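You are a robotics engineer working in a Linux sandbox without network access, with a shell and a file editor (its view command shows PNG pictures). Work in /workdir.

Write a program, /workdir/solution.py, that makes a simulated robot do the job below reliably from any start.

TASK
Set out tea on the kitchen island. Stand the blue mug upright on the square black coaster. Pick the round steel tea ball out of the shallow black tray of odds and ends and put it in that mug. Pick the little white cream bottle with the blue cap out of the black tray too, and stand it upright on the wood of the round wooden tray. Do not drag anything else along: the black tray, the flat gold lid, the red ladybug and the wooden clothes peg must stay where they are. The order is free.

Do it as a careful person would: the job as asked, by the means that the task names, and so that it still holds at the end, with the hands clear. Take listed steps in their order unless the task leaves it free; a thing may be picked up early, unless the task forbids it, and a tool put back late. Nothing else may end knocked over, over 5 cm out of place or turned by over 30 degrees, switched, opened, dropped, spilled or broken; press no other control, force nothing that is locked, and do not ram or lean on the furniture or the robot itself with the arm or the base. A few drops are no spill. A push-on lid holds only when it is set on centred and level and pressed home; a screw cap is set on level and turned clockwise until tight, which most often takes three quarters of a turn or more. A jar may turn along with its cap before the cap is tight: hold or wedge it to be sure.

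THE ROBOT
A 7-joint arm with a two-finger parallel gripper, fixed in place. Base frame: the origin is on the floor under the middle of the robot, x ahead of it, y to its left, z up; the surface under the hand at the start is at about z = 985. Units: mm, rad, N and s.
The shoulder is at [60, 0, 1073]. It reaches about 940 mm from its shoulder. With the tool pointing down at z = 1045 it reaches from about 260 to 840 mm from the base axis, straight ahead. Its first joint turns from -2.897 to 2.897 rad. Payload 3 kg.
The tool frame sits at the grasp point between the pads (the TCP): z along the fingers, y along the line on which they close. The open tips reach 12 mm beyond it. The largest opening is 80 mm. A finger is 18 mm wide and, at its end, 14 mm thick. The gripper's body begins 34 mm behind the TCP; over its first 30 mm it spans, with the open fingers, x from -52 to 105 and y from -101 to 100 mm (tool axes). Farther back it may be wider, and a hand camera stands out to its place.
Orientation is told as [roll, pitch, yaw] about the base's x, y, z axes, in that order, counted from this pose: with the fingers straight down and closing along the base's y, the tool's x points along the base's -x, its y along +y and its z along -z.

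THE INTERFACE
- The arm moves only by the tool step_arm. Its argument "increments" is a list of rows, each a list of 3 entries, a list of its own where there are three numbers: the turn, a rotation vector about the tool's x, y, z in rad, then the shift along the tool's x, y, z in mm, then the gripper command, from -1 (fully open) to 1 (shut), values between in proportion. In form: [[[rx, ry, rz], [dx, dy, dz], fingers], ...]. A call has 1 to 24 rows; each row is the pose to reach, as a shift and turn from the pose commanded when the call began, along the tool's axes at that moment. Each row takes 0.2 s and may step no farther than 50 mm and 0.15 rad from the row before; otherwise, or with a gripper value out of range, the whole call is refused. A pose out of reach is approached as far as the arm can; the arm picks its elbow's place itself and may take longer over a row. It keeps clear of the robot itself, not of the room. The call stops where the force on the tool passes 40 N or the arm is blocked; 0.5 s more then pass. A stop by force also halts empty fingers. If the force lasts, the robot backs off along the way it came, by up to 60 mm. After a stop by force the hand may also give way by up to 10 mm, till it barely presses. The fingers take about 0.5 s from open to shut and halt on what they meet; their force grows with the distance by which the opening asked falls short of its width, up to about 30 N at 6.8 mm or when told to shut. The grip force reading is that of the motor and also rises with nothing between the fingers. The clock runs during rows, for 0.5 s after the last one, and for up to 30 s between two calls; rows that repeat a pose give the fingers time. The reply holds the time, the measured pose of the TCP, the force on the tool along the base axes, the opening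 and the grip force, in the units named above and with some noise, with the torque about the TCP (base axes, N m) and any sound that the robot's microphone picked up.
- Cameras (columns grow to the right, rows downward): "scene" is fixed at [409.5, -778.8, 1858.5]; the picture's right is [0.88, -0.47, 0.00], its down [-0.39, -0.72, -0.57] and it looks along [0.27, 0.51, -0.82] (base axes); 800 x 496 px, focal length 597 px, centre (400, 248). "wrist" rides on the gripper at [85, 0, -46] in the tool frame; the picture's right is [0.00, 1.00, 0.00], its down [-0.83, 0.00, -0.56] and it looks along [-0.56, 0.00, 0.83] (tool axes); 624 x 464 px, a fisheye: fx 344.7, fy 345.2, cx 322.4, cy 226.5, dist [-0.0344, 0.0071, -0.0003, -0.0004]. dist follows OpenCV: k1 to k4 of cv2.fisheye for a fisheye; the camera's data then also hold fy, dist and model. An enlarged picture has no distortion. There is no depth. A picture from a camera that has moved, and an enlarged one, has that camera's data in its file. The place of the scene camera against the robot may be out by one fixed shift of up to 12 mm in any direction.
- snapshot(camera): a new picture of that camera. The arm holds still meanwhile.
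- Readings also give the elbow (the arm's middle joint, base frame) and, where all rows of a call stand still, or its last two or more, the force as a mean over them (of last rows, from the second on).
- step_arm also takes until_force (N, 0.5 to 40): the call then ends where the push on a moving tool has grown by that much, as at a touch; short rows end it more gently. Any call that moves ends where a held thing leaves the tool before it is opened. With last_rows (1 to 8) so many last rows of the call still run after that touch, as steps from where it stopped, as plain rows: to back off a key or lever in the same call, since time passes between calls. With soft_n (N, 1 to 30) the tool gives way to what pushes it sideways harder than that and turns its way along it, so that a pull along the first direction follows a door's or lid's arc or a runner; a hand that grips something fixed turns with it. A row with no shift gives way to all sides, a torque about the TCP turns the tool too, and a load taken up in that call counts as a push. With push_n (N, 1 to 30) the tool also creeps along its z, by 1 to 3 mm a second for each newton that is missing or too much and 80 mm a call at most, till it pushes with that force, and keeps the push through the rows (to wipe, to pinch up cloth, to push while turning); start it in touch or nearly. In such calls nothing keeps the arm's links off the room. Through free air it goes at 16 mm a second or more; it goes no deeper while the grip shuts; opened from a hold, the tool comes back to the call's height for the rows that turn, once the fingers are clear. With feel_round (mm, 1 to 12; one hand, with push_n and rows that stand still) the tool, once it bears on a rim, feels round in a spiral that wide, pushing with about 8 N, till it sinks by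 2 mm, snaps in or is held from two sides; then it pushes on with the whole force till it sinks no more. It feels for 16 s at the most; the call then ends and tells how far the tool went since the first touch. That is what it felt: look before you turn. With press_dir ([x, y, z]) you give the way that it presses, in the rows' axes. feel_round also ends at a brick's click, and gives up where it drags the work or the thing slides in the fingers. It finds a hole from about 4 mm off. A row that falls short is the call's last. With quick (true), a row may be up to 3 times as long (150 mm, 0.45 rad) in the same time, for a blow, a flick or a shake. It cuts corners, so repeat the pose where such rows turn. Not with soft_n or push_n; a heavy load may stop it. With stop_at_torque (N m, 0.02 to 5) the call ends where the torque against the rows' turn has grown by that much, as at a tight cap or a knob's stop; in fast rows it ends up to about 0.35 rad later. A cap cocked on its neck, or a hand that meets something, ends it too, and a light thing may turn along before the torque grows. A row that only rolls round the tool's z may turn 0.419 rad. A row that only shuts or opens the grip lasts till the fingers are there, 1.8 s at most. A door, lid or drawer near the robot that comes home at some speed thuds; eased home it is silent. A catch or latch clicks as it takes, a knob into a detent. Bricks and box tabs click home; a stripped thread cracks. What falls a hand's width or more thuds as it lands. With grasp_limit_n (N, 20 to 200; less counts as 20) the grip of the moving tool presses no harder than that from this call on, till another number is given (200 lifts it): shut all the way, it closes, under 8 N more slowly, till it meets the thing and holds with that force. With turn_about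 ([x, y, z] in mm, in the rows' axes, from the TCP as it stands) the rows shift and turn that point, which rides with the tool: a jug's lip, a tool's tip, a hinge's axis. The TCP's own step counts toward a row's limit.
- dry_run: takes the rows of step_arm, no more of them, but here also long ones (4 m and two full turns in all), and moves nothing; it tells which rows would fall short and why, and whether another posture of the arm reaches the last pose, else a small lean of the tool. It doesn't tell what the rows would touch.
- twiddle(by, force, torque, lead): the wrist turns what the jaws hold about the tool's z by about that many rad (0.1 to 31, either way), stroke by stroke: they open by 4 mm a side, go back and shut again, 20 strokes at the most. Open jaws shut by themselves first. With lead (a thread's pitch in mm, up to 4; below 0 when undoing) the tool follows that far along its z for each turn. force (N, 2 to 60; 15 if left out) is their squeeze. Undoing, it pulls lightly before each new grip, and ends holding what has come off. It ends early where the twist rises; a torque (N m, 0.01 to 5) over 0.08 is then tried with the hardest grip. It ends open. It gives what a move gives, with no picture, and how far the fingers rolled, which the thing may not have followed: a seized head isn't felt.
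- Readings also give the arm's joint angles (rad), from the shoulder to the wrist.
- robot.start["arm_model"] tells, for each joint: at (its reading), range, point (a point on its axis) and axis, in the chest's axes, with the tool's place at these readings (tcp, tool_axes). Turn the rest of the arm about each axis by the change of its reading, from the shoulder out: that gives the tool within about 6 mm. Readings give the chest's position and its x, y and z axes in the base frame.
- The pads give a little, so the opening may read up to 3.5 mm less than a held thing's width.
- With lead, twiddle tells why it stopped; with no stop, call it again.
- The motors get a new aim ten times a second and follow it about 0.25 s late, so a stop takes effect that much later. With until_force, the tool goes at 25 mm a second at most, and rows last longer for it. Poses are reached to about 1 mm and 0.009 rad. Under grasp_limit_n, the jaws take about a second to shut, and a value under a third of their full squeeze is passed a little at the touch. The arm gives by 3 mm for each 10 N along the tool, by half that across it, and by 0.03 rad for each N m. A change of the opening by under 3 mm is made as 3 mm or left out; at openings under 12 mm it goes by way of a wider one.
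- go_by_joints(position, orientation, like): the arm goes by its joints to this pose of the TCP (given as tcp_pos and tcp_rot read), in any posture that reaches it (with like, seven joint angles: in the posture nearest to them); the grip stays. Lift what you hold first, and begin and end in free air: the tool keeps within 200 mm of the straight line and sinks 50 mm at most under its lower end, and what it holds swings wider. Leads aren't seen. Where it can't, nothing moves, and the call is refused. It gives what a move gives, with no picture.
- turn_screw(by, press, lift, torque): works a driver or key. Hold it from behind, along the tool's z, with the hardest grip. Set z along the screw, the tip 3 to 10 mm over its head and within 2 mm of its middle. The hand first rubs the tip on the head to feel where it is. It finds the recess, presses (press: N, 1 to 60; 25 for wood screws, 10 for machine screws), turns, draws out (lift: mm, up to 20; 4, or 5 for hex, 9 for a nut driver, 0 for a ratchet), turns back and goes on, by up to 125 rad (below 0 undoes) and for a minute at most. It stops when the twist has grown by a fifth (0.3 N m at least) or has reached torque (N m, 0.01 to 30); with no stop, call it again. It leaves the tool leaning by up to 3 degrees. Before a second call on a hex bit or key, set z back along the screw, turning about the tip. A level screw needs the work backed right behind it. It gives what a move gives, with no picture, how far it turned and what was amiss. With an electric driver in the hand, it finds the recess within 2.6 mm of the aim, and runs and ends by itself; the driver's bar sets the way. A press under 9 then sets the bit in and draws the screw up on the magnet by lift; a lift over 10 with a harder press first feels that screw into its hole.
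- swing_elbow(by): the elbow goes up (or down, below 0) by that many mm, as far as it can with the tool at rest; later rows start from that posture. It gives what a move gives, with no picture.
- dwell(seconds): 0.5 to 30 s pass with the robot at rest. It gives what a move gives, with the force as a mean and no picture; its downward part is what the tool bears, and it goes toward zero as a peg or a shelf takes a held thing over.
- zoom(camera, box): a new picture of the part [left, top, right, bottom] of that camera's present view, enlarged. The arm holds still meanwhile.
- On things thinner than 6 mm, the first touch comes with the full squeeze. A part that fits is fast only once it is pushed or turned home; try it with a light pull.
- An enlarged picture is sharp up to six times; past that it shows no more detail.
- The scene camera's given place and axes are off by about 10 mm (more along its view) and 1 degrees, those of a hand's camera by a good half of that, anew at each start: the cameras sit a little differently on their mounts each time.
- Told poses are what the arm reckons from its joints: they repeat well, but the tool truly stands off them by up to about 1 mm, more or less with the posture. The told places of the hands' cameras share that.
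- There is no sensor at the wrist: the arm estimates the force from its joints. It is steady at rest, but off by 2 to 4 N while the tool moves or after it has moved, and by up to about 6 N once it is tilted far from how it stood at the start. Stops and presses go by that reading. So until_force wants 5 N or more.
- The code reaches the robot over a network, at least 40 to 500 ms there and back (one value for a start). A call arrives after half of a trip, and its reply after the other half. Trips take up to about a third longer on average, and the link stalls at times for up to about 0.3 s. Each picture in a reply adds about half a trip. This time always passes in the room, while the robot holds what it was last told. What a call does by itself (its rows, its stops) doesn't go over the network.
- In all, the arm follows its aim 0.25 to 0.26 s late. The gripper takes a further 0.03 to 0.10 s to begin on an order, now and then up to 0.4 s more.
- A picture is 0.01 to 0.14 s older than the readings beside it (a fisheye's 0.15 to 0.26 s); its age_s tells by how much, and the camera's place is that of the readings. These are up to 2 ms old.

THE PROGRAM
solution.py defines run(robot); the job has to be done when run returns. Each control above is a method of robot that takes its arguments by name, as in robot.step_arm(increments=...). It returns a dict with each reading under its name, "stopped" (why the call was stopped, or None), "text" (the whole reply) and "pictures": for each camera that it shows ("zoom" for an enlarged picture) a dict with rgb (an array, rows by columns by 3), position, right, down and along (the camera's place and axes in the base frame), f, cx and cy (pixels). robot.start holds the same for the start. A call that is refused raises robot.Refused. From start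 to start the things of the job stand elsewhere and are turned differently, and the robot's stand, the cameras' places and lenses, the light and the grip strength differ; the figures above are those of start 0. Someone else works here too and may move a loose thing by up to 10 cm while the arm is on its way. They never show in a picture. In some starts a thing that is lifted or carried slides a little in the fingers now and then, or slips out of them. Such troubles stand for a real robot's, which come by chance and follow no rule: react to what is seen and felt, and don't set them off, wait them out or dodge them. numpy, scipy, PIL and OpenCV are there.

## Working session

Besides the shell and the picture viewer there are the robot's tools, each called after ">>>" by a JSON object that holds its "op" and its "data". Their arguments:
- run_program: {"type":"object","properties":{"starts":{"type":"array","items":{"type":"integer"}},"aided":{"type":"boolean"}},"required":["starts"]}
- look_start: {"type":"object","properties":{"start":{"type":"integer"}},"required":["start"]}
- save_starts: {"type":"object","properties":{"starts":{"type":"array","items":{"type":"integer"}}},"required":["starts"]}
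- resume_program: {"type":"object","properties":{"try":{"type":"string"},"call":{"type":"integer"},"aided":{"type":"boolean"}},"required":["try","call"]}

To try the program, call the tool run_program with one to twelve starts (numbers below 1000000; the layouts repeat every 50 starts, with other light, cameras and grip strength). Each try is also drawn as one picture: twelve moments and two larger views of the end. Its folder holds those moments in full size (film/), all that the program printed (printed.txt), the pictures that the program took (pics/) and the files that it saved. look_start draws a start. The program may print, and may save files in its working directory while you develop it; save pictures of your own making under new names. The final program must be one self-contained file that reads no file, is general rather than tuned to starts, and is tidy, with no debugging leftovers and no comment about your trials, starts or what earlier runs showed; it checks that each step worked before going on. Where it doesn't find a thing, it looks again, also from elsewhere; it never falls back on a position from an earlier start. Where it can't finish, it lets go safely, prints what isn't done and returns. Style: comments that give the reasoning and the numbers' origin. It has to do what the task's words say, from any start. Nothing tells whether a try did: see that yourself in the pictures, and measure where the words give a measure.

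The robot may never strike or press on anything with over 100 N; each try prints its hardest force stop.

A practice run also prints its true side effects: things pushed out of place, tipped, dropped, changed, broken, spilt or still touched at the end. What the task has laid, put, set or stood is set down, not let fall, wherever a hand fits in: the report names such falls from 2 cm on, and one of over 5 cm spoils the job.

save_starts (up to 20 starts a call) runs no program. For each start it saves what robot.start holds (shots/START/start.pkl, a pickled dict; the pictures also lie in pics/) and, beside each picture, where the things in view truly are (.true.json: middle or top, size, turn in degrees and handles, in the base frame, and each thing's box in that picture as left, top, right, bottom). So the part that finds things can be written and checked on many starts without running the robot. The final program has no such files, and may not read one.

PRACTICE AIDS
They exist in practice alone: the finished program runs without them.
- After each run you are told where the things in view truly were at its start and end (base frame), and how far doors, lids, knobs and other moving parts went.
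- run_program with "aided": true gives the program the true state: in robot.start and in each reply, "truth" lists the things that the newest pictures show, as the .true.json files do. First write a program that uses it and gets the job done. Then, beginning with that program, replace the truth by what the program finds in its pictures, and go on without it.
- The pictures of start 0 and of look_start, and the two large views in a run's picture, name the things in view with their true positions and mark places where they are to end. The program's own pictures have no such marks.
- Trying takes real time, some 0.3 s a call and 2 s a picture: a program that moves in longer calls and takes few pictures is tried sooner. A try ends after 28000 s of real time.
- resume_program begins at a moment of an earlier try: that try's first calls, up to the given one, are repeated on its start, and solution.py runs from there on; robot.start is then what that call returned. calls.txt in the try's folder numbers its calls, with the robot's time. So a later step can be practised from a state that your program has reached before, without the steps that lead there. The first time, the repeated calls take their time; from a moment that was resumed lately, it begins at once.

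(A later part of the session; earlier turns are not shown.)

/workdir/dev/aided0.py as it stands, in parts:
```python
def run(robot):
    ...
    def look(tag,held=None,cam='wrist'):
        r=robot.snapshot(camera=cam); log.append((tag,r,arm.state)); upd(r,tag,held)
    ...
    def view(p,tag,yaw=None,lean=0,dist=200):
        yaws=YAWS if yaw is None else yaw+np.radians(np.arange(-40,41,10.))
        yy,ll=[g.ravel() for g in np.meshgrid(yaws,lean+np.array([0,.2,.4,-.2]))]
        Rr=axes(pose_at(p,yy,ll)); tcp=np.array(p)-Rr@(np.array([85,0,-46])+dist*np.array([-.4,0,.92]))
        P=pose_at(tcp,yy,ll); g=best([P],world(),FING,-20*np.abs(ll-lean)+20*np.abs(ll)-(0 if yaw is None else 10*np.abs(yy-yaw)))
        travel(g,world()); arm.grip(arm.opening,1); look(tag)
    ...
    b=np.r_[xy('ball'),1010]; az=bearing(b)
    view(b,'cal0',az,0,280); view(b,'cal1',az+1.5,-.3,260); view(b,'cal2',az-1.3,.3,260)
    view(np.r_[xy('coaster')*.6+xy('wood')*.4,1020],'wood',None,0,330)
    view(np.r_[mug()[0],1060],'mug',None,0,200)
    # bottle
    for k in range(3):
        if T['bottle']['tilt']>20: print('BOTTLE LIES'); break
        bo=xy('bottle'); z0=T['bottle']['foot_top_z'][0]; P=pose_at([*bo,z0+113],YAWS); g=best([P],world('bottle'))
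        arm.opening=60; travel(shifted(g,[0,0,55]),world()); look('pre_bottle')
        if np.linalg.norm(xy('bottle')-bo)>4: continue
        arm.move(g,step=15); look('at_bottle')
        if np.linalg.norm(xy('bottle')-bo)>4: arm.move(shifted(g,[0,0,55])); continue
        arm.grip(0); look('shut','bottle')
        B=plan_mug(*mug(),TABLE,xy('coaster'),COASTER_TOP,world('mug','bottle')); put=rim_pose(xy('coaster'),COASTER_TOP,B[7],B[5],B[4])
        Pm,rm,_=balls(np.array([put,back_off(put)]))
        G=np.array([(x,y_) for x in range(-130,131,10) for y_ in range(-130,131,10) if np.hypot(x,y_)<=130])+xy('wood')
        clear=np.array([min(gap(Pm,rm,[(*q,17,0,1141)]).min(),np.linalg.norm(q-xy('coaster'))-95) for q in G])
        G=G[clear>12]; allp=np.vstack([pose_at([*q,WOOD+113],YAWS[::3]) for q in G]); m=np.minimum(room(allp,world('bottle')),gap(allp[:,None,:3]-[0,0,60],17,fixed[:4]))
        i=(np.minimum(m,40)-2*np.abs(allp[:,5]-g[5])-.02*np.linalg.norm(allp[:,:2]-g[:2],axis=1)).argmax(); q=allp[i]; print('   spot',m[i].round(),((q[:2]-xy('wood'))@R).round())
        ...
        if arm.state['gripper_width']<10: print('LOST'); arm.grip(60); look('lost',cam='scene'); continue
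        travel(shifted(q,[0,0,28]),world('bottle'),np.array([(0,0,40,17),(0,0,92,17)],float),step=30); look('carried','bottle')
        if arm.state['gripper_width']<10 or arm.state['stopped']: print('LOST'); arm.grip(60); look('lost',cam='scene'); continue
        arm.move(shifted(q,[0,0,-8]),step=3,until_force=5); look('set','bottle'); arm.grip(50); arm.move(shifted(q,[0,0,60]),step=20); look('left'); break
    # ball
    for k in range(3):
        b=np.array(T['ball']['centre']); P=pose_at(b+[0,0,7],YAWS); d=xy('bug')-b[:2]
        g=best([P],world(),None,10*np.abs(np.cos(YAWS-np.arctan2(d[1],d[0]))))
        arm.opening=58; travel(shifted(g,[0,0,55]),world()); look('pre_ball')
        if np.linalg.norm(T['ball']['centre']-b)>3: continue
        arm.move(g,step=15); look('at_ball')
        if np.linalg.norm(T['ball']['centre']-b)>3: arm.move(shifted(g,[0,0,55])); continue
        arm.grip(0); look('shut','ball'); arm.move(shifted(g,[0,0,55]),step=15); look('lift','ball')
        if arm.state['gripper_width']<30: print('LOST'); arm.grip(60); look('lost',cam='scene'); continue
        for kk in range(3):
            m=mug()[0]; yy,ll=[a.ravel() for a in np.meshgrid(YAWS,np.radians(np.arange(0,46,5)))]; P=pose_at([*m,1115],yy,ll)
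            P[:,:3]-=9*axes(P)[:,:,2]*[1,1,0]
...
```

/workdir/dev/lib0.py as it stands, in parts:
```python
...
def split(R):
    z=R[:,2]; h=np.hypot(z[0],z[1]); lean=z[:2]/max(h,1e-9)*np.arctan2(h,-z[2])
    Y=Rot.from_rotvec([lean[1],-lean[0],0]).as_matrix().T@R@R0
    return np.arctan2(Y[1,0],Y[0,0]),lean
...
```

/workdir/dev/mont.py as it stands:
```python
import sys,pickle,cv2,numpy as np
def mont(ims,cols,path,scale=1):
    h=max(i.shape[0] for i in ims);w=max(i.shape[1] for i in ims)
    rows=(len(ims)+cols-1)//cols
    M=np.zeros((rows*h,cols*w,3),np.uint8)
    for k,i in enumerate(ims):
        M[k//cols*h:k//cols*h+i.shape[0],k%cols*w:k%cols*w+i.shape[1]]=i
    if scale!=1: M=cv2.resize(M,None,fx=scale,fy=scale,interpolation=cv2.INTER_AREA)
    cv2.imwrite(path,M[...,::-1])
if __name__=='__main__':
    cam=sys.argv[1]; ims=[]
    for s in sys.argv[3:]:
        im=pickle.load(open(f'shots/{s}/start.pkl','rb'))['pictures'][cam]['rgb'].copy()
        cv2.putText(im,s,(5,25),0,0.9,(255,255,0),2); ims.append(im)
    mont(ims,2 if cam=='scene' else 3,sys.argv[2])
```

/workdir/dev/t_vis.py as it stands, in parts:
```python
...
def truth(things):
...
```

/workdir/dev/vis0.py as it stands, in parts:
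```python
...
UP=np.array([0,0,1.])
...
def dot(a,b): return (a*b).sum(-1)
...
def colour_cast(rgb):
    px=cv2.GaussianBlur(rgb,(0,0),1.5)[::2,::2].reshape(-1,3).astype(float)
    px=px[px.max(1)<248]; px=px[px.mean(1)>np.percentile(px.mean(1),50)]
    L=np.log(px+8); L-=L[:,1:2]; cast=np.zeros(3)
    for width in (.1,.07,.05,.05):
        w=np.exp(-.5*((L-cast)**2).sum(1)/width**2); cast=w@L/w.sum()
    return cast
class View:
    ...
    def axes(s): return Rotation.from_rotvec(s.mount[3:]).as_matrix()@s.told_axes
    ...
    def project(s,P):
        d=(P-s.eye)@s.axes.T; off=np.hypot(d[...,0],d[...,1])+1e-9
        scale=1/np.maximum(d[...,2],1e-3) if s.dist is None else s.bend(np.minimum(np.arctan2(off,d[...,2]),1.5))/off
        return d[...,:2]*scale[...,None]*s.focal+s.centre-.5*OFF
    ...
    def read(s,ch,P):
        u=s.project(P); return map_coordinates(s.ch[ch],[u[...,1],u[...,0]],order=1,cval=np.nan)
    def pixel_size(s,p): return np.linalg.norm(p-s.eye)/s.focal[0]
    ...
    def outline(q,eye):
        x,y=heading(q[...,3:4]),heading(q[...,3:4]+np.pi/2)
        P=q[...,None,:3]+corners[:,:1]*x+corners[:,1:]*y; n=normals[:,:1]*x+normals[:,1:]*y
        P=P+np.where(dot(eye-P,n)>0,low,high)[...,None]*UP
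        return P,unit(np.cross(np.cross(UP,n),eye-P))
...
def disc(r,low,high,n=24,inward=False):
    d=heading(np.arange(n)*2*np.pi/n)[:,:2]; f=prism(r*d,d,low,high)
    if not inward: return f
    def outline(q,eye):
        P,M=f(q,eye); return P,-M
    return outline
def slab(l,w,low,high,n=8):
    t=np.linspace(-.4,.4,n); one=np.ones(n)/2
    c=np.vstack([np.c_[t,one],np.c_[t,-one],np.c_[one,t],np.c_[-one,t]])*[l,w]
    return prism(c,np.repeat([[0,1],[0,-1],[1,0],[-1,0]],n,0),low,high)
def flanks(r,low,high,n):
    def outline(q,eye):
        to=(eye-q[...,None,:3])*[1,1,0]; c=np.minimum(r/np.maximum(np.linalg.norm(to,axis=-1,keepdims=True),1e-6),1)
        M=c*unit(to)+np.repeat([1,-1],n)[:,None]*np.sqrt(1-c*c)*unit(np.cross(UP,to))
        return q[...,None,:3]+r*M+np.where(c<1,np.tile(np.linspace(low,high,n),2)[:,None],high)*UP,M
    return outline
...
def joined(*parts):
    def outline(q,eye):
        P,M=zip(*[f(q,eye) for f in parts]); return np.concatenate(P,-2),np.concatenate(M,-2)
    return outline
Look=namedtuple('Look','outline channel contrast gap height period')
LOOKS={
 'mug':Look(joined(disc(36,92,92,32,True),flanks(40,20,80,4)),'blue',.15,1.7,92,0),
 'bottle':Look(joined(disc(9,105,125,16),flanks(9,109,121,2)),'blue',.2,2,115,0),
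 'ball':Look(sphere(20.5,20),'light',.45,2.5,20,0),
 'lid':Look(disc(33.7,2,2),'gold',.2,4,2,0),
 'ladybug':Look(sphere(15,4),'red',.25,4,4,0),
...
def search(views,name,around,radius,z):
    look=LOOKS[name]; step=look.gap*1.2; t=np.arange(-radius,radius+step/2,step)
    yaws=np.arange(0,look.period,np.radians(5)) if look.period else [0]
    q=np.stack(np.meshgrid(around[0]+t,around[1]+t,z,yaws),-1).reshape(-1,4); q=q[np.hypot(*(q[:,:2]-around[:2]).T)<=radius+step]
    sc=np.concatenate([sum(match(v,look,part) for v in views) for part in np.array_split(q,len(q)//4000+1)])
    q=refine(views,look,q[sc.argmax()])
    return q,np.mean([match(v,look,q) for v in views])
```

View /workdir/dev/m1.png

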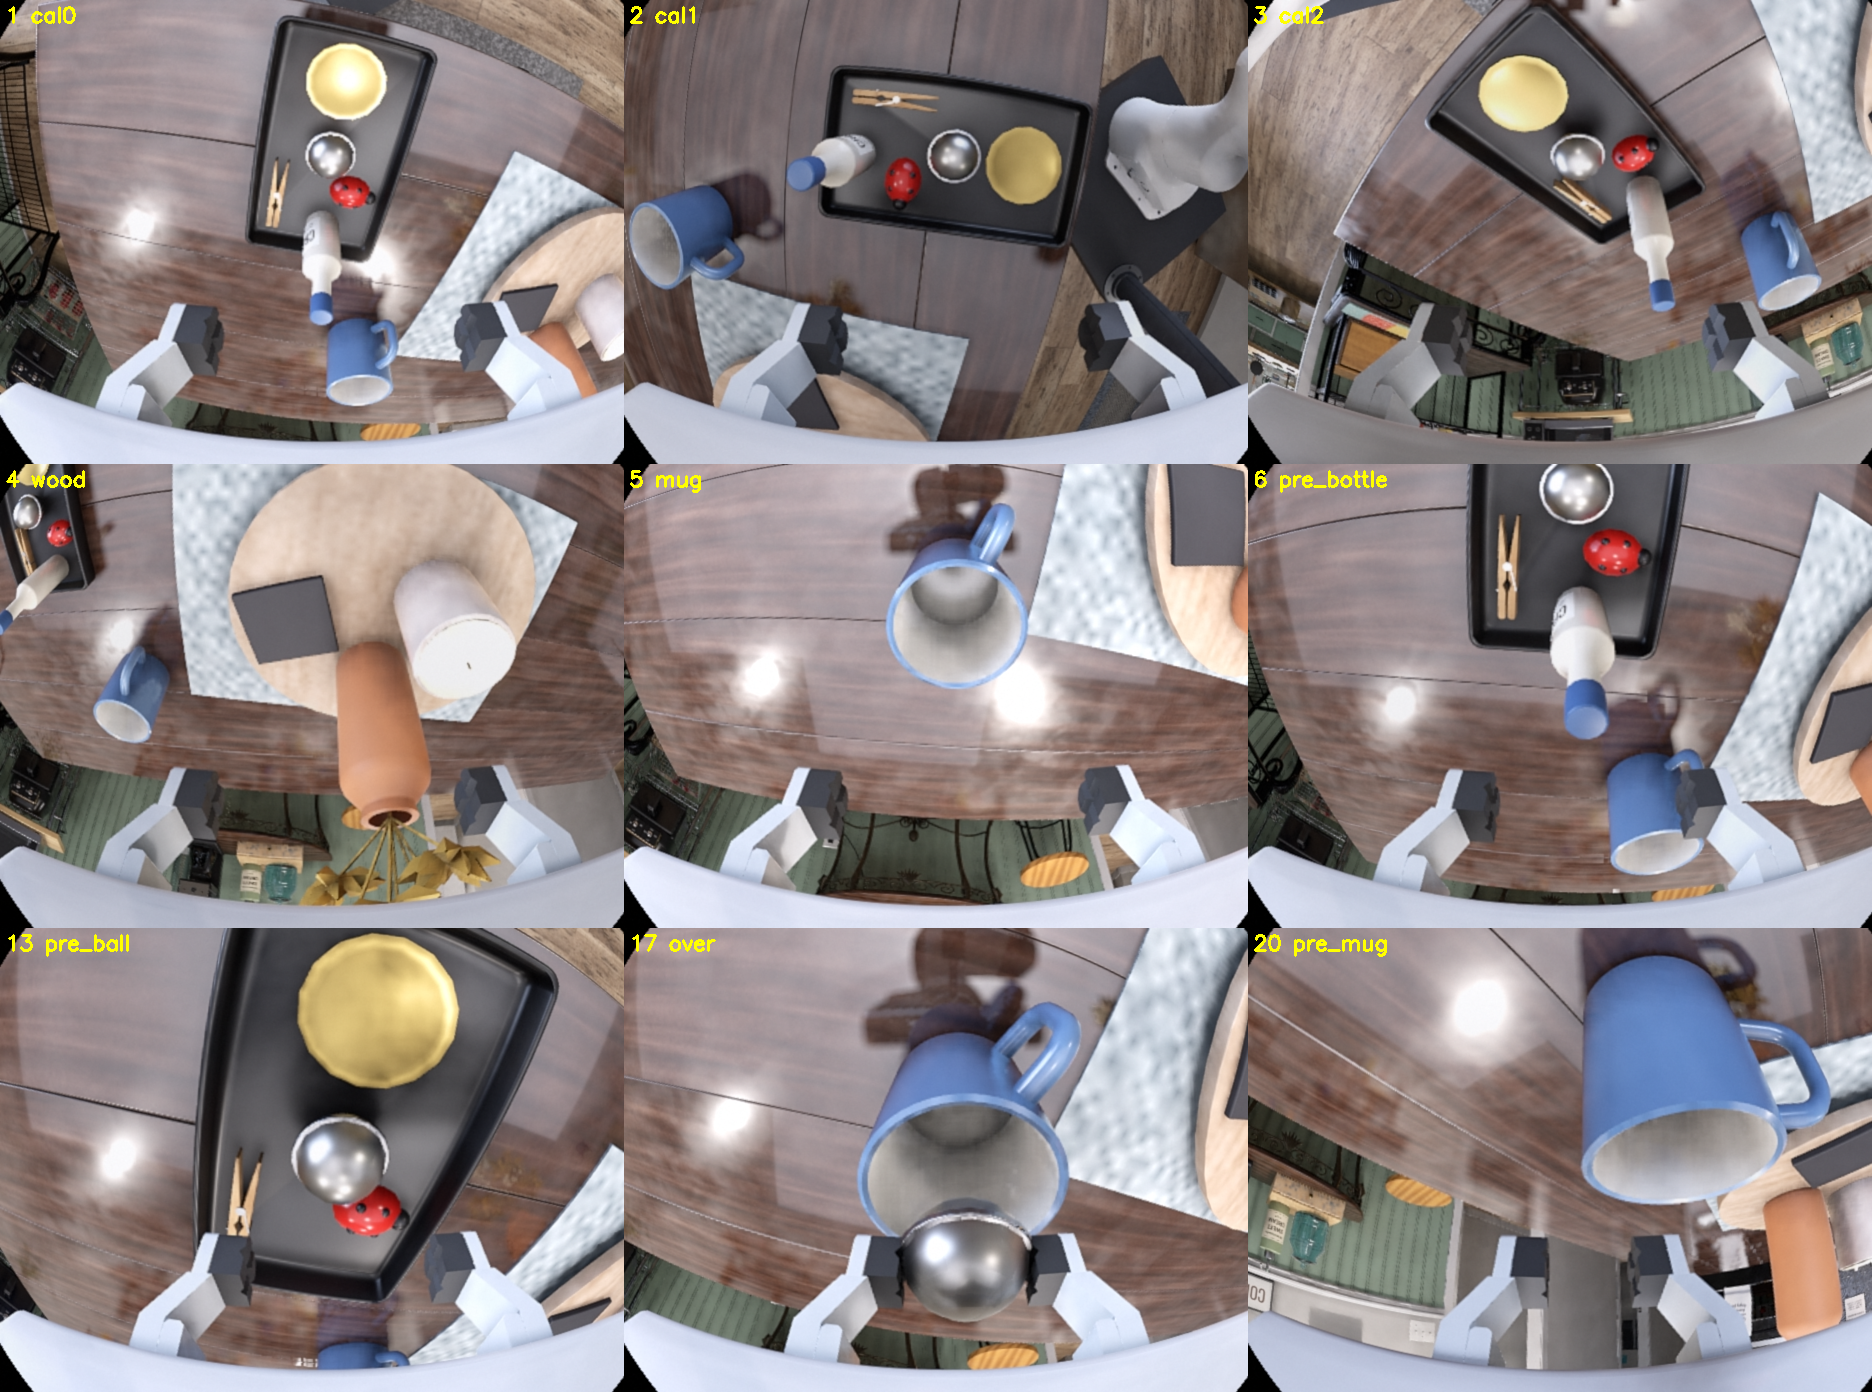

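```bash
cd /workdir; grep -h "moved\|LOST" runs/00[78]*/out.txt | head -30; cat > dev/data.py <<'E'
import sys,pickle,glob; sys.path.insert(0,'/workdir/dev')
import numpy as np
from t_vis import truth
RUNS=sorted(glob.glob('/workdir/runs/00[78]_start*'),key=lambda s:int(s.split('start')[-1]))
def load(run):
    log=pickle.load(open(run+'/log.pkl','rb')); T={}; out=[]
    for tag,r,state in log:
        T=dict(T); T.update(truth(r['truth'])); out.append((tag,r['pictures'],state,T))
    return out
E
cat > dev/t_cal.py <<'E'
from data import *
from vis0 import *
import time
def calibrate(views,things,mount,names):
    things={n:things[n].copy() for n in names}
    for radius in (35,6):
        seen=[]
        for n,q in things.items():
            for v in views:
                p,sc=search([v],n,q,radius,q[2])
                if sc>.72: seen.append((v,n,v.project(p[:3]+LOOKS[n].height*UP),sc))
        def res(x):
            mount[:]=x[:6]
            xy=dict(zip(things,x[6:].reshape(-1,2)))
            return np.concatenate([v.project(np.r_[xy[n],things[n][2]+LOOKS[n].height])-px for v,n,px,_ in seen]+[x[:6]/np.repeat([6,.012],3)*.5])
        x=np.r_[mount,np.ravel([q[:2] for q in things.values()])]
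        x=least_squares(res,x,loss='soft_l1',x_scale=np.r_[np.repeat([1,.003],3),np.ones(len(x)-6)]).x
        x=least_squares(res,x,loss='cauchy',x_scale=np.r_[np.repeat([1,.003],3),np.ones(len(x)-6)]).x
        e=res(x)[:-6].reshape(-1,2)
        for n,p in zip(things,x[6:].reshape(-1,2)): things[n][:2]=p
    return things,e,seen
for run in RUNS:
    L=load(run); mount=np.zeros(6); by={}
    for e in L: by.setdefault(e[0],e)
    cast=np.median([colour_cast(by[t][1]['wrist']['rgb']) for t in('cal0','cal1','cal2')],0)
    V=lambda t:View(by[t][1]['wrist'],cast,mount)
    t0=time.time()
    th,e,seen=calibrate([V(t) for t in sys.argv[1].split(',')],by['cal0'][3],mount,sys.argv[2].split(','))
    out=''
    for t,n in(('pre_bottle','bottle'),('at_bottle','bottle'),('pre_ball','ball'),('mug','mug'),('pre_mug','mug'),('wood','coaster')):
        if t not in by: out+='      -      |'; continue
        T=by[t][3][n]; q,sc=search([V(t)],n,T,12,T[2]); out+='%4.1f %4.1f %.2f|'%(*(q-T)[:2],sc)
    print(run[-7:].rjust(8),len(seen),'rms %.2f max %.1f'%(np.sqrt((e**2).mean()),np.abs(e).max()),mount[:3].round(1),np.degrees(mount[3:]).round(1),out,round(time.time()-t0,1))
E
cd dev; python t_cal.py cal0,cal1,cal2 lid,ladybug,bottle,mug
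```

```text
  !! moved pre_ball bottle [199.0, 744.0, 1078.0] -> [129.0, 358.0, 1001.0] -143.0 81
  !! moved at_ball bottle [129.0, 358.0, 1001.0] -> [-97.0, 330.0, 18.0] 118.0 96
  !! moved shut bottle [-97.0, 330.0, 18.0] -> [-82.0, 241.0, 17.0] 98.0 90
  !! moved over bottle [-82.0, 241.0, 17.0] -> [-83.0, 246.0, 17.0] 98.0 90
  !! moved let go ball [576.0, 722.0, 1073.0] -> [576.0, 711.0, 1009.0] 0.0 63
  !! moved lift ball [575.0, 713.0, 1009.0] -> [573.0, 715.0, 1061.0] 0.0 64
  !! moved carried ball [573.0, 715.0, 1061.0] -> [340.0, 791.0, 1062.0] 30.0 65
  !! moved set ball [340.0, 791.0, 1062.0] -> [340.0, 791.0, 1049.0] 30.0 65
  !! moved let go ball [758.0, -43.0, 1065.0] -> [758.0, -43.0, 1011.0] 0.0 0
  !! moved lift ball [756.0, -41.0, 1011.0] -> [754.0, -42.0, 1068.0] 0.0 2
  !! moved carried ball [754.0, -42.0, 1068.0] -> [594.0, 463.0, 1070.0] 0.0 2
  !! moved set ball [594.0, 463.0, 1070.0] -> [594.0, 463.0, 1050.0] 0.0 1
  !! moved pre_ball ball [450.0, -158.0, 1009.0] -> [450.0, -128.0, 1009.0] 1.0 0
  !! moved shut lid [388.0, -158.0, 990.0] -> [389.0, -163.0, 990.0] 0.0 0
  !! moved shut bug [490.0, -130.0, 998.0] -> [491.0, -134.0, 998.0] 0.0 0
  !! moved shut peg [505.0, -198.0, 994.0] -> [506.0, -202.0, 994.0] -1.0 0
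  !! moved shut tray [450.0, -158.0, 997.0] -> [452.0, -168.0, 997.0] 0.0 0
LOST
  !! moved shut lid [389.0, -163.0, 990.0] -> [403.0, -181.0, 990.0] 13.0 0
  !! moved shut bug [491.0, -134.0, 998.0] -> [496.0, -135.0, 998.0] 8.0 0
  !! moved shut peg [506.0, -202.0, 994.0] -> [527.0, -206.0, 994.0] 17.0 0
  !! moved shut tray [452.0, -168.0, 997.0] -> [464.0, -171.0, 997.0] 10.0 0
  !! moved lift bug [496.0, -135.0, 998.0] -> [496.0, -129.0, 998.0] 7.0 0
  !! moved lift peg [527.0, -206.0, 994.0] -> [525.0, -212.0, 994.0] 10.0 0
  !! moved lift tray [464.0, -171.0, 997.0] -> [464.0, -167.0, 997.0] 10.0 0
LOST
  !! moved let go ball [723.0, 349.0, 1065.0] -> [731.0, 363.0, 1013.0] 31.0 36
  !! moved lift ball [729.0, 363.0, 1013.0] -> [728.0, 362.0, 1069.0] 32.0 37
  !! moved carried ball [728.0, 362.0, 1069.0] -> [406.0, 592.0, 1070.0] 63.0 37
  !! moved set ball [406.0, 592.0, 1070.0] -> [407.0, 592.0, 1052.0] 63.0 36
 _start0 8 rms 0.53 max 1.2 [  6.1   1.5 -10.6] [ 0.3  0.4 -0.2]  0.4  0.8 0.71|-1.8  3.2 0.50|-1.2  2.2 0.82| 0.8  1.5 0.92| 2.2  4.2 0.48| 0.4 -0.5 1.00| 0.5
 _start1 10 rms 0.46 max 1.8 [ 3.1 -1.9  5.1] [-0.5  0.2  0.1]  1.4  0.3 0.90|-0.0  0.6 0.61|-0.4  0.2 0.19|-1.2 -0.4 0.96|-2.2 -1.1 0.58| 2.3 -0.2 0.97| 0.5
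 _start2 12 rms 0.60 max 2.1 [-4.7  4.7 -5.3] [ 0.7  0.5 -0.6] -1.1 -1.1 0.72|-3.2 -2.5 0.50|-1.6 -1.1 0.36|-1.2 -1.0 0.93| 1.9 -2.7 0.30| 0.6  2.0 0.99| 0.4
 _start3 10 rms 0.65 max 2.7 [2.3 2.3 2. ] [ 0.3 -0.  -0.1] -0.5  2.7 0.82|-1.3  1.3 0.62|-0.1  1.6 0.37|-0.3  0.0 0.93| 0.0 -1.4 0.81| 0.2  3.0 0.97| 0.4
 _start4 11 rms 0.59 max 1.8 [ 1.4 -3.7  9.5] [ 0.3 -0.2 -0.1]  0.2 -0.9 1.00|-0.3 -0.8 0.55|-0.7 -1.3 0.52|-1.0  0.1 0.99|-1.6 -1.5 0.89| 0.9  0.2 0.95| 0.4
 _start5 9 rms 0.77 max 3.1 [ 4.3 -2.1  5.7] [ 0.7 -0.3  0.3]  2.4  0.7 1.00| 3.2  2.1 0.98| 2.0  0.9 0.65|-0.2  0.4 0.94|-0.9  2.4 1.00| 0.6  1.3 0.94| 0.4
 _start6 10 rms 0.84 max 3.4 [ 2.9 -3.  -1.6] [ 0.1 -0.1  0.2] -0.7  0.2 0.65|-2.4 -2.1 0.54|-0.6 -0.8 0.40|-0.1 -0.1 0.94| 0.1 -1.6 0.32| 0.1  0.6 1.00| 0.4
 _start8 11 rms 0.91 max 3.5 [ 0.8 -1.8 19.4] [0.2 0.1 0.1]  0.6  0.8 0.97| 1.3  0.1 0.55| 1.0 -1.0 0.32| 0.7 -1.2 0.87| 0.6 -3.5 0.88| 2.1 -0.4 1.00| 0.4
 _start9 10 rms 0.69 max 3.0 [3.5 2.5 9.6] [-0.1  0.4 -0.1] -1.5  0.7 0.64|-5.0 -0.4 0.68|-1.8 -0.5 0.28|-0.2  0.4 0.85|-2.9 -5.8 0.40| 0.8 -0.8 1.00| 0.4
 start10 12 rms 0.69 max 3.1 [ 2.8 -0.3  9.6] [0.3 0.1 0. ]  1.1 -0.0 0.66|-3.0 -0.7 0.58|-0.2  0.8 0.42|-0.2 -0.8 0.91|-1.0 -4.5 0.34| 2.5  2.2 1.00| 0.4
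 start11 11 rms 0.36 max 1.3 [-3.4  1.7  1.7] [-0.3 -0.  -0. ]  0.7  0.4 0.90|-1.2  1.0 0.57|-0.2  1.4 0.19| 0.3 -0.0 0.92|-0.7  0.7 0.73| 2.7  0.3 0.99| 0.4
 start12 11 rms 0.29 max 0.9 [ 0.4 -7.9  2.9] [ 0.5  0.7 -0.3] -0.2 -0.8 0.75|-4.0 -0.6 0.55| 3.2 -10.1 0.58|-0.1 -0.9 0.87|-3.4  3.0 0.57| 2.1  0.4 0.99| 0.4
 start13 11 rms 0.43 max 1.7 [-1.1  0.6 14.6] [ 0.   0.5 -0.2] -0.3  0.6 0.71|-2.4 -1.8 0.55|-0.6  0.2 0.48|-0.1  1.0 0.86|-2.4  0.2 0.67|-0.4  2.4 1.00| 0.4
 start14 7 rms 0.83 max 2.8 [-1.  -5.7  9.4] [ 1.  -0.5 -0.1] -0.5 -3.7 0.73|-3.1 -4.2 0.60|-0.7 -3.0 0.77|-1.7 -1.8 0.87|-10.7 -2.3 0.52| 3.5 -0.3 0.99| 0.4
```

```bash
cd /workdir/dev; cat > t_crop.py <<'E'
from data import *
from vis0 import *
from mont import mont
name=sys.argv[1]; tags=sys.argv[2].split(','); half=float(sys.argv[3]); ims=[]
for run in RUNS[int(sys.argv[4]):int(sys.argv[5])]:
    L=load(run); by={}
    for e in L: by.setdefault(e[0],e)
    for t in tags:
        if t not in by: ims.append(np.zeros((200,200,3),np.uint8)); continue
        pic=by[t][1]['wrist']; v=View(pic,np.zeros(3),np.zeros(6)); p=by[t][3][name][:3]+LOOKS[name].height*UP
        c=v.project(p); h=half/v.pixel_size(p); M=np.array([[h/100,0,c[0]-h],[0,h/100,c[1]-h]])
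        im=cv2.warpAffine(pic['rgb'],M,(200,200),flags=cv2.INTER_CUBIC|cv2.WARP_INVERSE_MAP); cv2.putText(im,run.split('start')[-1]+t,(2,14),0,.5,(255,255,0),1); ims.append(im)
mont(ims,len(tags)*int(sys.argv[6]),'m1.png')
E
python t_crop.py ball cal0,cal1,pre_ball,left 45 0 14 2
```

```text
(no output)
```

View /workdir/dev/m1.png

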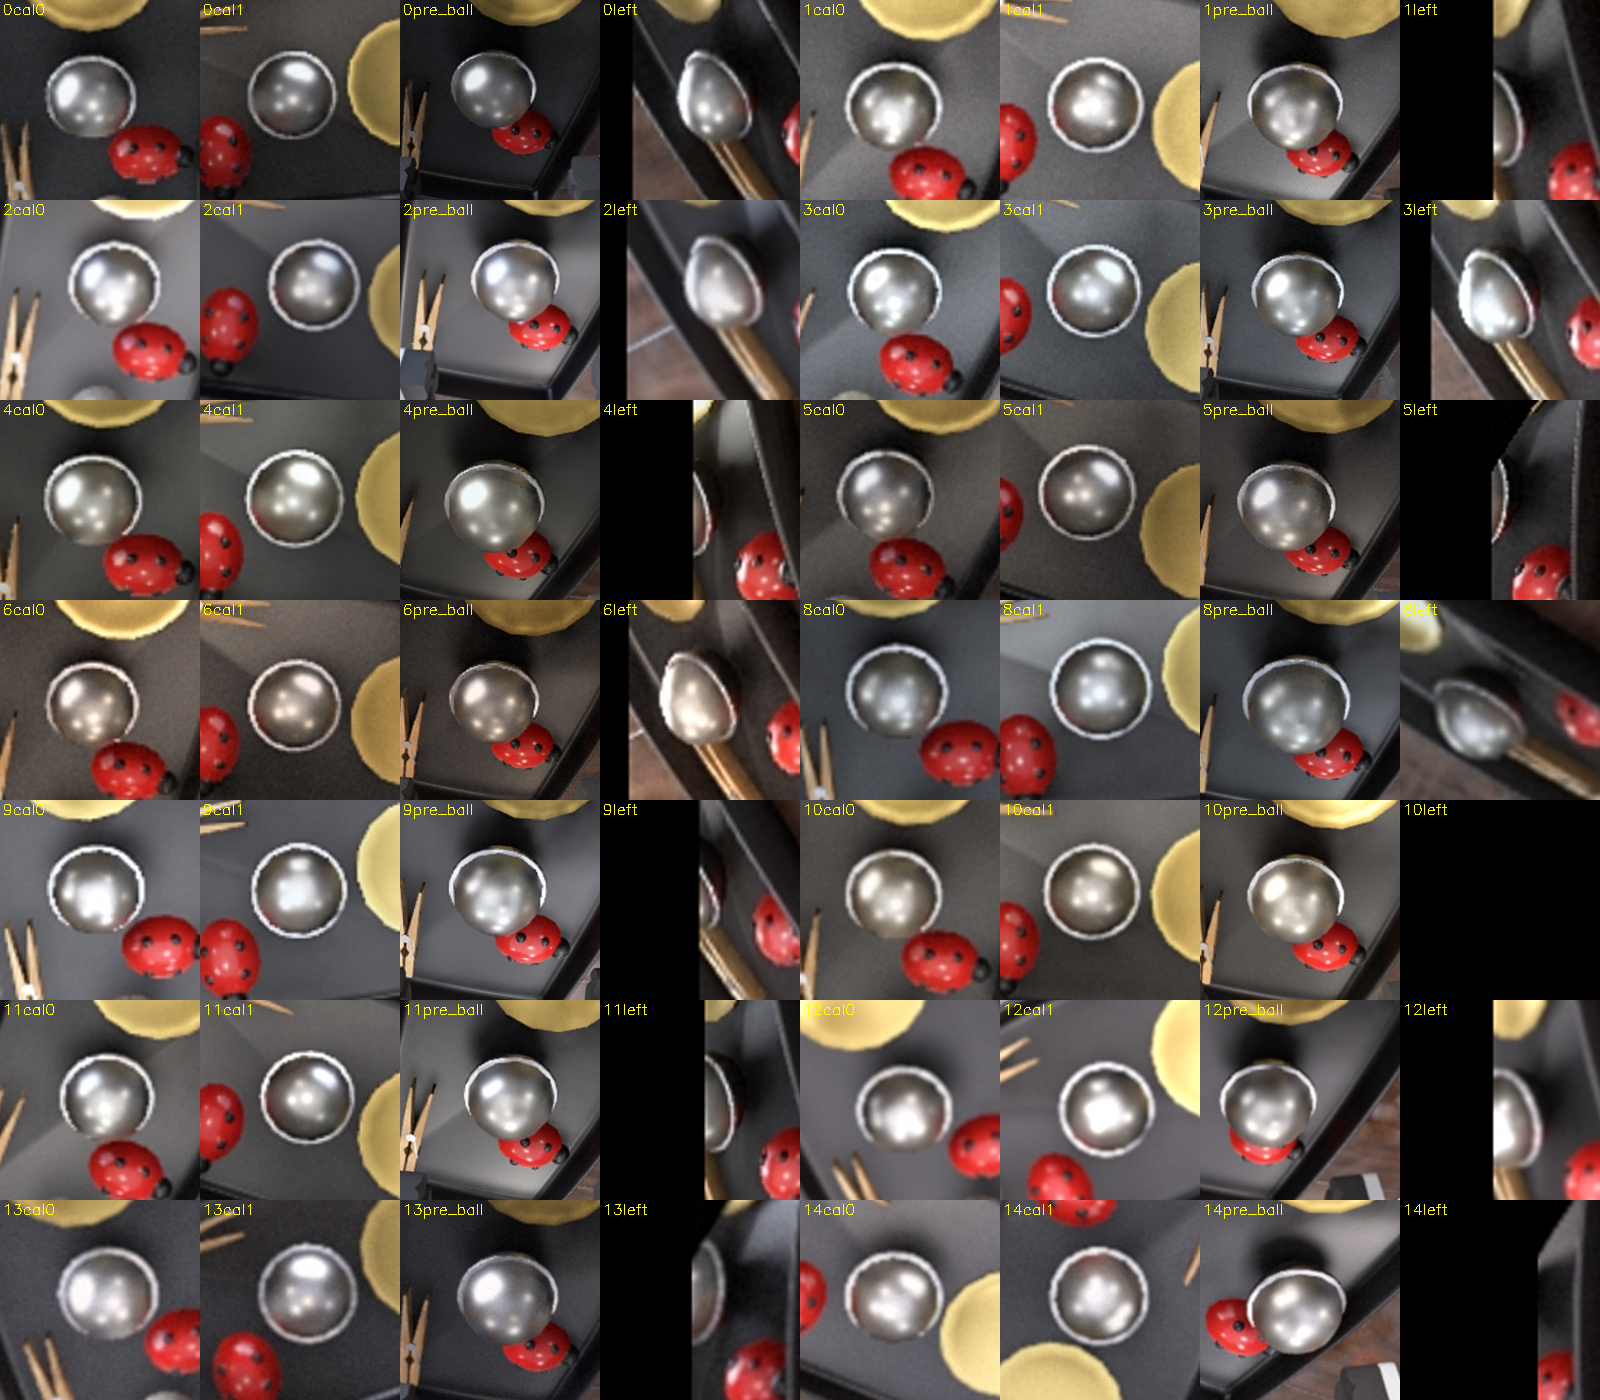

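```bash
cd /workdir/dev; python t_crop.py bottle cal0,cal1,pre_bottle,at_bottle 30 0 8 2
```

```text
(no output)
```

View /workdir/dev/m1.png

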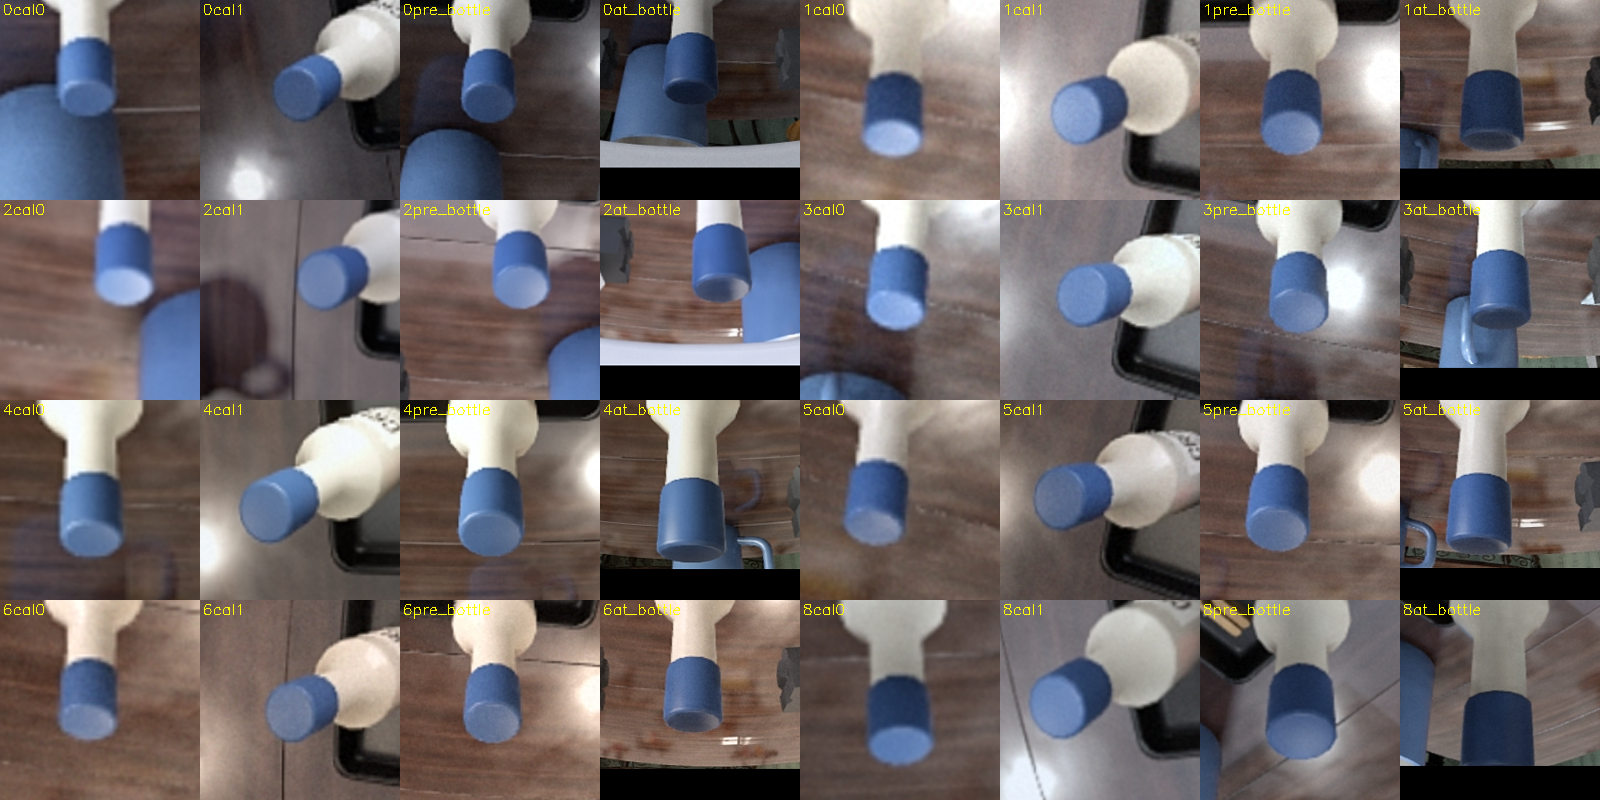

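```bash
cd /workdir/dev; cat > vis1.py <<'E'
from vis0 import *
import vis0
def edges(view,look,q,reach):
    P,M=look.outline(q,view.eye); px=view.pixel_size(P.mean(0)); span=max(reach*look.gap,2.5*px)
    t=np.linspace(-span,span,25); h=max(px,span/5)
    S=P[:,None]+t[:,None]*M[:,None]
    drop=np.nan_to_num(view.read(look.channel,S-h*M[:,None])-view.read(look.channel,S+h*M[:,None]))
    top=drop.max(1); peak=np.maximum(drop-.7*top[:,None],0)*(np.abs(t-t[drop.argmax(1)][:,None])<=2*h)+1e-12
    return P,M,peak@t/peak.sum(1),np.clip(top/look.contrast-.2,0,1)
def robust_solve(A,b,w0,prior,b0,rounds=8):
    w=w0
    for _ in range(rounds):
        d=np.linalg.solve(A.T@(A*w[:,None])+np.diag(prior),A.T@(w*b)+prior*b0); e=b-A@d
        w=w0/(1+(e/max(2.5*np.median(np.abs(e)),.2))**2)**2
    return d,e,w
E
cat > t_dims.py <<'E'
from data import *
from vis1 import *
from scipy.sparse import lil_matrix
# global fit of model dimensions
def mk(D):
    return {'mug':Look(disc(D['mug_r'],D['mug_h'],D['mug_h'],32,True),'blue',.15,1.7,92,0),
     'bottle':Look(joined(disc(D['cap_r'],D['cap_lo'],D['cap_hi'],16),flanks(D['cap_f'],109,120,3)),'blue',.2,2,115,0),
     'ball':Look(disc(D['ball_r'],D['ball_h'],D['ball_h']),'light',.45,1.5,20,0),
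     'lid':Look(disc(D['lid_r'],D['lid_lo'],D['lid_hi'],32),'gold',.2,4,2,0),
     'coaster':Look(slab(D['co'],D['co'],D['co_lo'],D['co_hi']),'dark',.5,3,4,np.pi/2)}
D=dict(mug_r=36,mug_h=92,cap_r=9,cap_lo=105,cap_hi=125,cap_f=9,ball_r=21.3,ball_h=20,lid_r=33.7,lid_lo=2,lid_hi=2,co=90,co_lo=0,co_hi=8)
OWN=dict(mug=['mug_r','mug_h'],bottle=['cap_r','cap_lo','cap_hi','cap_f'],ball=['ball_r','ball_h'],lid=['lid_r','lid_lo','lid_hi'],coaster=['co','co_lo','co_hi'])
USE={'cal0':'lid ball bottle mug','cal1':'lid ball bottle mug','cal2':'lid ball bottle mug','wood':'coaster mug','mug':'mug','pre_bottle':'bottle ball','at_bottle':'bottle'}
keys=list(D); R=[]
for run in RUNS:
    L=load(run); by={}
    for e in L: by.setdefault(e[0],e)
    mount=np.zeros(6); cast=np.median([colour_cast(by[t][1]['wrist']['rgb']) for t in('cal0','cal1','cal2')],0)
    R.append((run,mount,{t:View(by[t][1]['wrist'],cast,mount) for t in USE},{n:by['cal0'][3][n].copy() for n in OWN},{n:by['cal0'][3][n].copy() for n in OWN}))
names=list(OWN); per=6+2*len(names); N=len(keys)+per*len(R)
for it,radius in enumerate((30,10,5,3,3,3)):
    LK=mk(D); vis0.LOOKS.update(LK); A=[];b=[];w=[];tag=[]
    for k,(run,mount,V,Q,T) in enumerate(R):
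        for t,v in V.items():
            for n in USE[t].split():
                if it==0 and (n=='ball' or t=='at_bottle'): continue
                q,sc=search([v],n,Q[n],radius,Q[n][2])
                if sc<(.5 if n=='ball' else .65): continue
                P,M,off,ww=edges(v,LK[n],q,1); a=np.zeros((len(P),N)); o=len(keys)+per*k
                a[:,o:o+3]=-M@v.axes.T; a[:,o+3:o+6]=-np.cross(P-v.eye,M)@v.axes.T*-1
                a[:,o+6+2*names.index(n):o+8+2*names.index(n)]=M[:,:2]
                for key in OWN[n]:
                    D2=dict(D); D2[key]+=.01; a[:,keys.index(key)]=dot(M,mk(D2)[n].outline(q,v.eye)[0]-P)*100
                A.append(a); b.append(off+M@(q-Q[n])[:3]); w.append(ww); tag+=[n]*len(P)
    A=np.vstack(A); b=np.concatenate(b); w=np.concatenate(w); tag=np.array(tag)
    prior=np.r_[[1e3 if it<2 else .01]*len(keys),np.tile(np.r_[[.01]*3,[1e3]*3,[3.]*10],len(R))]
    b0=np.concatenate([np.zeros(len(keys))]+[np.r_[-m,np.ravel([(T[n]-Q[n])[:2] for n in names])] for _,m,_,Q,T in R])
    d,e,w=robust_solve(A,b,w,prior,b0)
    for key,x in zip(keys,d): D[key]+=x
    for (run,mount,V,Q,T),x in zip(R,d[len(keys):].reshape(-1,per)):
        mount+=x[:6]
        for n,y in zip(names,x[6:].reshape(-1,2)): Q[n][:2]+=y
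    print({k:round(float(v),2) for k,v in D.items()},{n:round(float(np.median(np.abs(e[tag==n]))),2) for n in names if (tag==n).any()})
for run,mount,V,Q,T in R: print(run[-7:],mount[:3].round(1),np.degrees(mount[3:]).round(2),*[(Q[n]-T[n])[:2].round(1) for n in names])
pickle.dump({r[0]:r[1] for r in R},open('mounts.pkl','wb'))
E
python t_dims.py
```

```text
{'mug_r': 36.08, 'mug_h': 91.99, 'cap_r': 8.79, 'cap_lo': 105.06, 'cap_hi': 124.92, 'cap_f': 8.94, 'ball_r': 21.3, 'ball_h': 20.0, 'lid_r': 34.09, 'lid_lo': 1.98, 'lid_hi': 2.07, 'co': 89.94, 'co_lo': 0.02, 'co_hi': 7.97} {'mug': 0.41, 'bottle': 0.55, 'lid': 0.71, 'coaster': 0.8}
{'mug_r': 36.19, 'mug_h': 91.98, 'cap_r': 8.61, 'cap_lo': 105.11, 'cap_hi': 124.85, 'cap_f': 8.89, 'ball_r': 21.45, 'ball_h': 20.01, 'lid_r': 34.34, 'lid_lo': 1.97, 'lid_hi': 2.12, 'co': 89.9, 'co_lo': 0.04, 'co_hi': 7.95} {'mug': 0.41, 'bottle': 0.47, 'ball': 0.3, 'lid': 0.54, 'coaster': 0.8}
{'mug_r': 36.74, 'mug_h': 93.11, 'cap_r': 8.32, 'cap_lo': 107.75, 'cap_hi': 126.38, 'cap_f': 8.63, 'ball_r': 21.75, 'ball_h': 21.85, 'lid_r': 34.8, 'lid_lo': 3.77, 'lid_hi': 5.05, 'co': 89.76, 'co_lo': 3.69, 'co_hi': 7.66} {'mug': 0.36, 'bottle': 0.18, 'ball': 0.24, 'lid': 0.26, 'coaster': 0.15}
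{'mug_r': 36.75, 'mug_h': 93.13, 'cap_r': 8.41, 'cap_lo': 107.89, 'cap_hi': 126.35, 'cap_f': 8.56, 'ball_r': 21.75, 'ball_h': 21.84, 'lid_r': 34.8, 'lid_lo': 3.77, 'lid_hi': 5.07, 'co': 89.79, 'co_lo': 3.73, 'co_hi': 7.63} {'mug': 0.37, 'bottle': 0.17, 'ball': 0.23, 'lid': 0.26, 'coaster': 0.14}
{'mug_r': 36.76, 'mug_h': 93.13, 'cap_r': 8.41, 'cap_lo': 107.9, 'cap_hi': 126.36, 'cap_f': 8.56, 'ball_r': 21.75, 'ball_h': 21.84, 'lid_r': 34.81, 'lid_lo': 3.77, 'lid_hi': 5.07, 'co': 89.79, 'co_lo': 3.73, 'co_hi': 7.63} {'mug': 0.37, 'bottle': 0.17, 'ball': 0.23, 'lid': 0.26, 'coaster': 0.14}
{'mug_r': 36.76, 'mug_h': 93.13, 'cap_r': 8.41, 'cap_lo': 107.9, 'cap_hi': 126.36, 'cap_f': 8.56, 'ball_r': 21.75, 'ball_h': 21.84, 'lid_r': 34.81, 'lid_lo': 3.77, 'lid_hi': 5.07, 'co': 89.79, 'co_lo': 3.73, 'co_hi': 7.63} {'mug': 0.37, 'bottle': 0.17, 'ball': 0.23, 'lid': 0.26, 'coaster': 0.14}
_start0 [  3.4   5.4 -16.6] [-0.02 -0.1  -0.37] [ 0.7 -0.1] [ 0.  -0.6] [-0.3 -0. ] [0.2 0. ] [-0.6 -0. ]
_start1 [ 2.6 -0.6  0.7] [-0.46  0.09 -0.45] [-0.7 -0.2] [ 0.3 -0.3] [-0.1 -0.4] [-0.1 -0.5] [ 0.1 -0.1]
_start2 [ -5.5   9.  -10.6] [ 0.16  0.22 -0.22] [-0.5 -0.1] [-0.4 -0.2] [-0.3  0.1] [-0.2 -0.5] [-0.3  0.2]
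_start3 [ 1.1  3.2 -3.7] [ 0.44 -0.25 -0.3 ] [-0. -0.] [-0.4  1. ] [-0.   0.3] [0.1 0.4] [-0.3  0.8]
_start4 [ 2.9 -1.5  7.2] [ 0.13  0.09 -0.25] [-0.   0.5] [-0.2 -0.4] [-0.2 -0.3] [-0.2 -0.2] [-0.3 -0.2]
_start5 [ 5.7 -2.3  4.6] [0.93 0.02 0.16] [-0.2  0.6] [ 0.4 -0.3] [ 0.7 -0.1] [-0.1  0.2] [0.5 0.1]
_start6 [ 1.5 -0.9 -8.1] [ 0.04 -0.47  0.31] [0.3 0.2] [-0.5 -0.3] [-0.4 -0.5] [-0.4 -0.1] [-0.4 -0.5]
_start8 [-0.3  0.4 16. ] [-0.   -0.22  0.25] [ 0.5 -0.1] [0.6 0. ] [ 0.2 -1.1] [ 0.5 -1.1] [0.5 0.1]
_start9 [0.3 5.4 2.6] [-0.28 -0.4   0.4 ] [0.1 0. ] [-0.7  0. ] [-0.6 -0.5] [-1.3 -0.3] [-0.6 -0.4]
start10 [2.6 2.  3.6] [ 0.23 -0.13  0.4 ] [ 0.5 -0.1] [0.7 0.2] [0.6 0.5] [0.8 0.9] [0.3 0.6]
start11 [-3.9  3.8 -2.7] [-0.4  -0.11 -0.27] [ 0.5 -0.1] [0.  0.2] [-0.1 -0. ] [-0.1 -0.1] [0.4 0.1]
start12 [ 1.1 -5.4 -3.7] [ 0.35  0.73 -0.25] [ 0.  -0.4] [-0.3 -0.2] [-0.6 -0.2] [-0.4 -0.1] [-0.4  0.2]
start13 [-2.   2.3  8.1] [-0.06  0.3  -0.09] [-0.1  0.4] [-0.5 -0.1] [-0.2  0.2] [-0.1  0.8] [-0.4 -0.1]
start14 [2.8 0.2 6.3] [-0.11  0.22 -0.06] [-0.3  0. ] [ 0.3 -1. ] [ 0.5 -1.3] [-0.2 -0.6] [ 0.2 -0.6]
```

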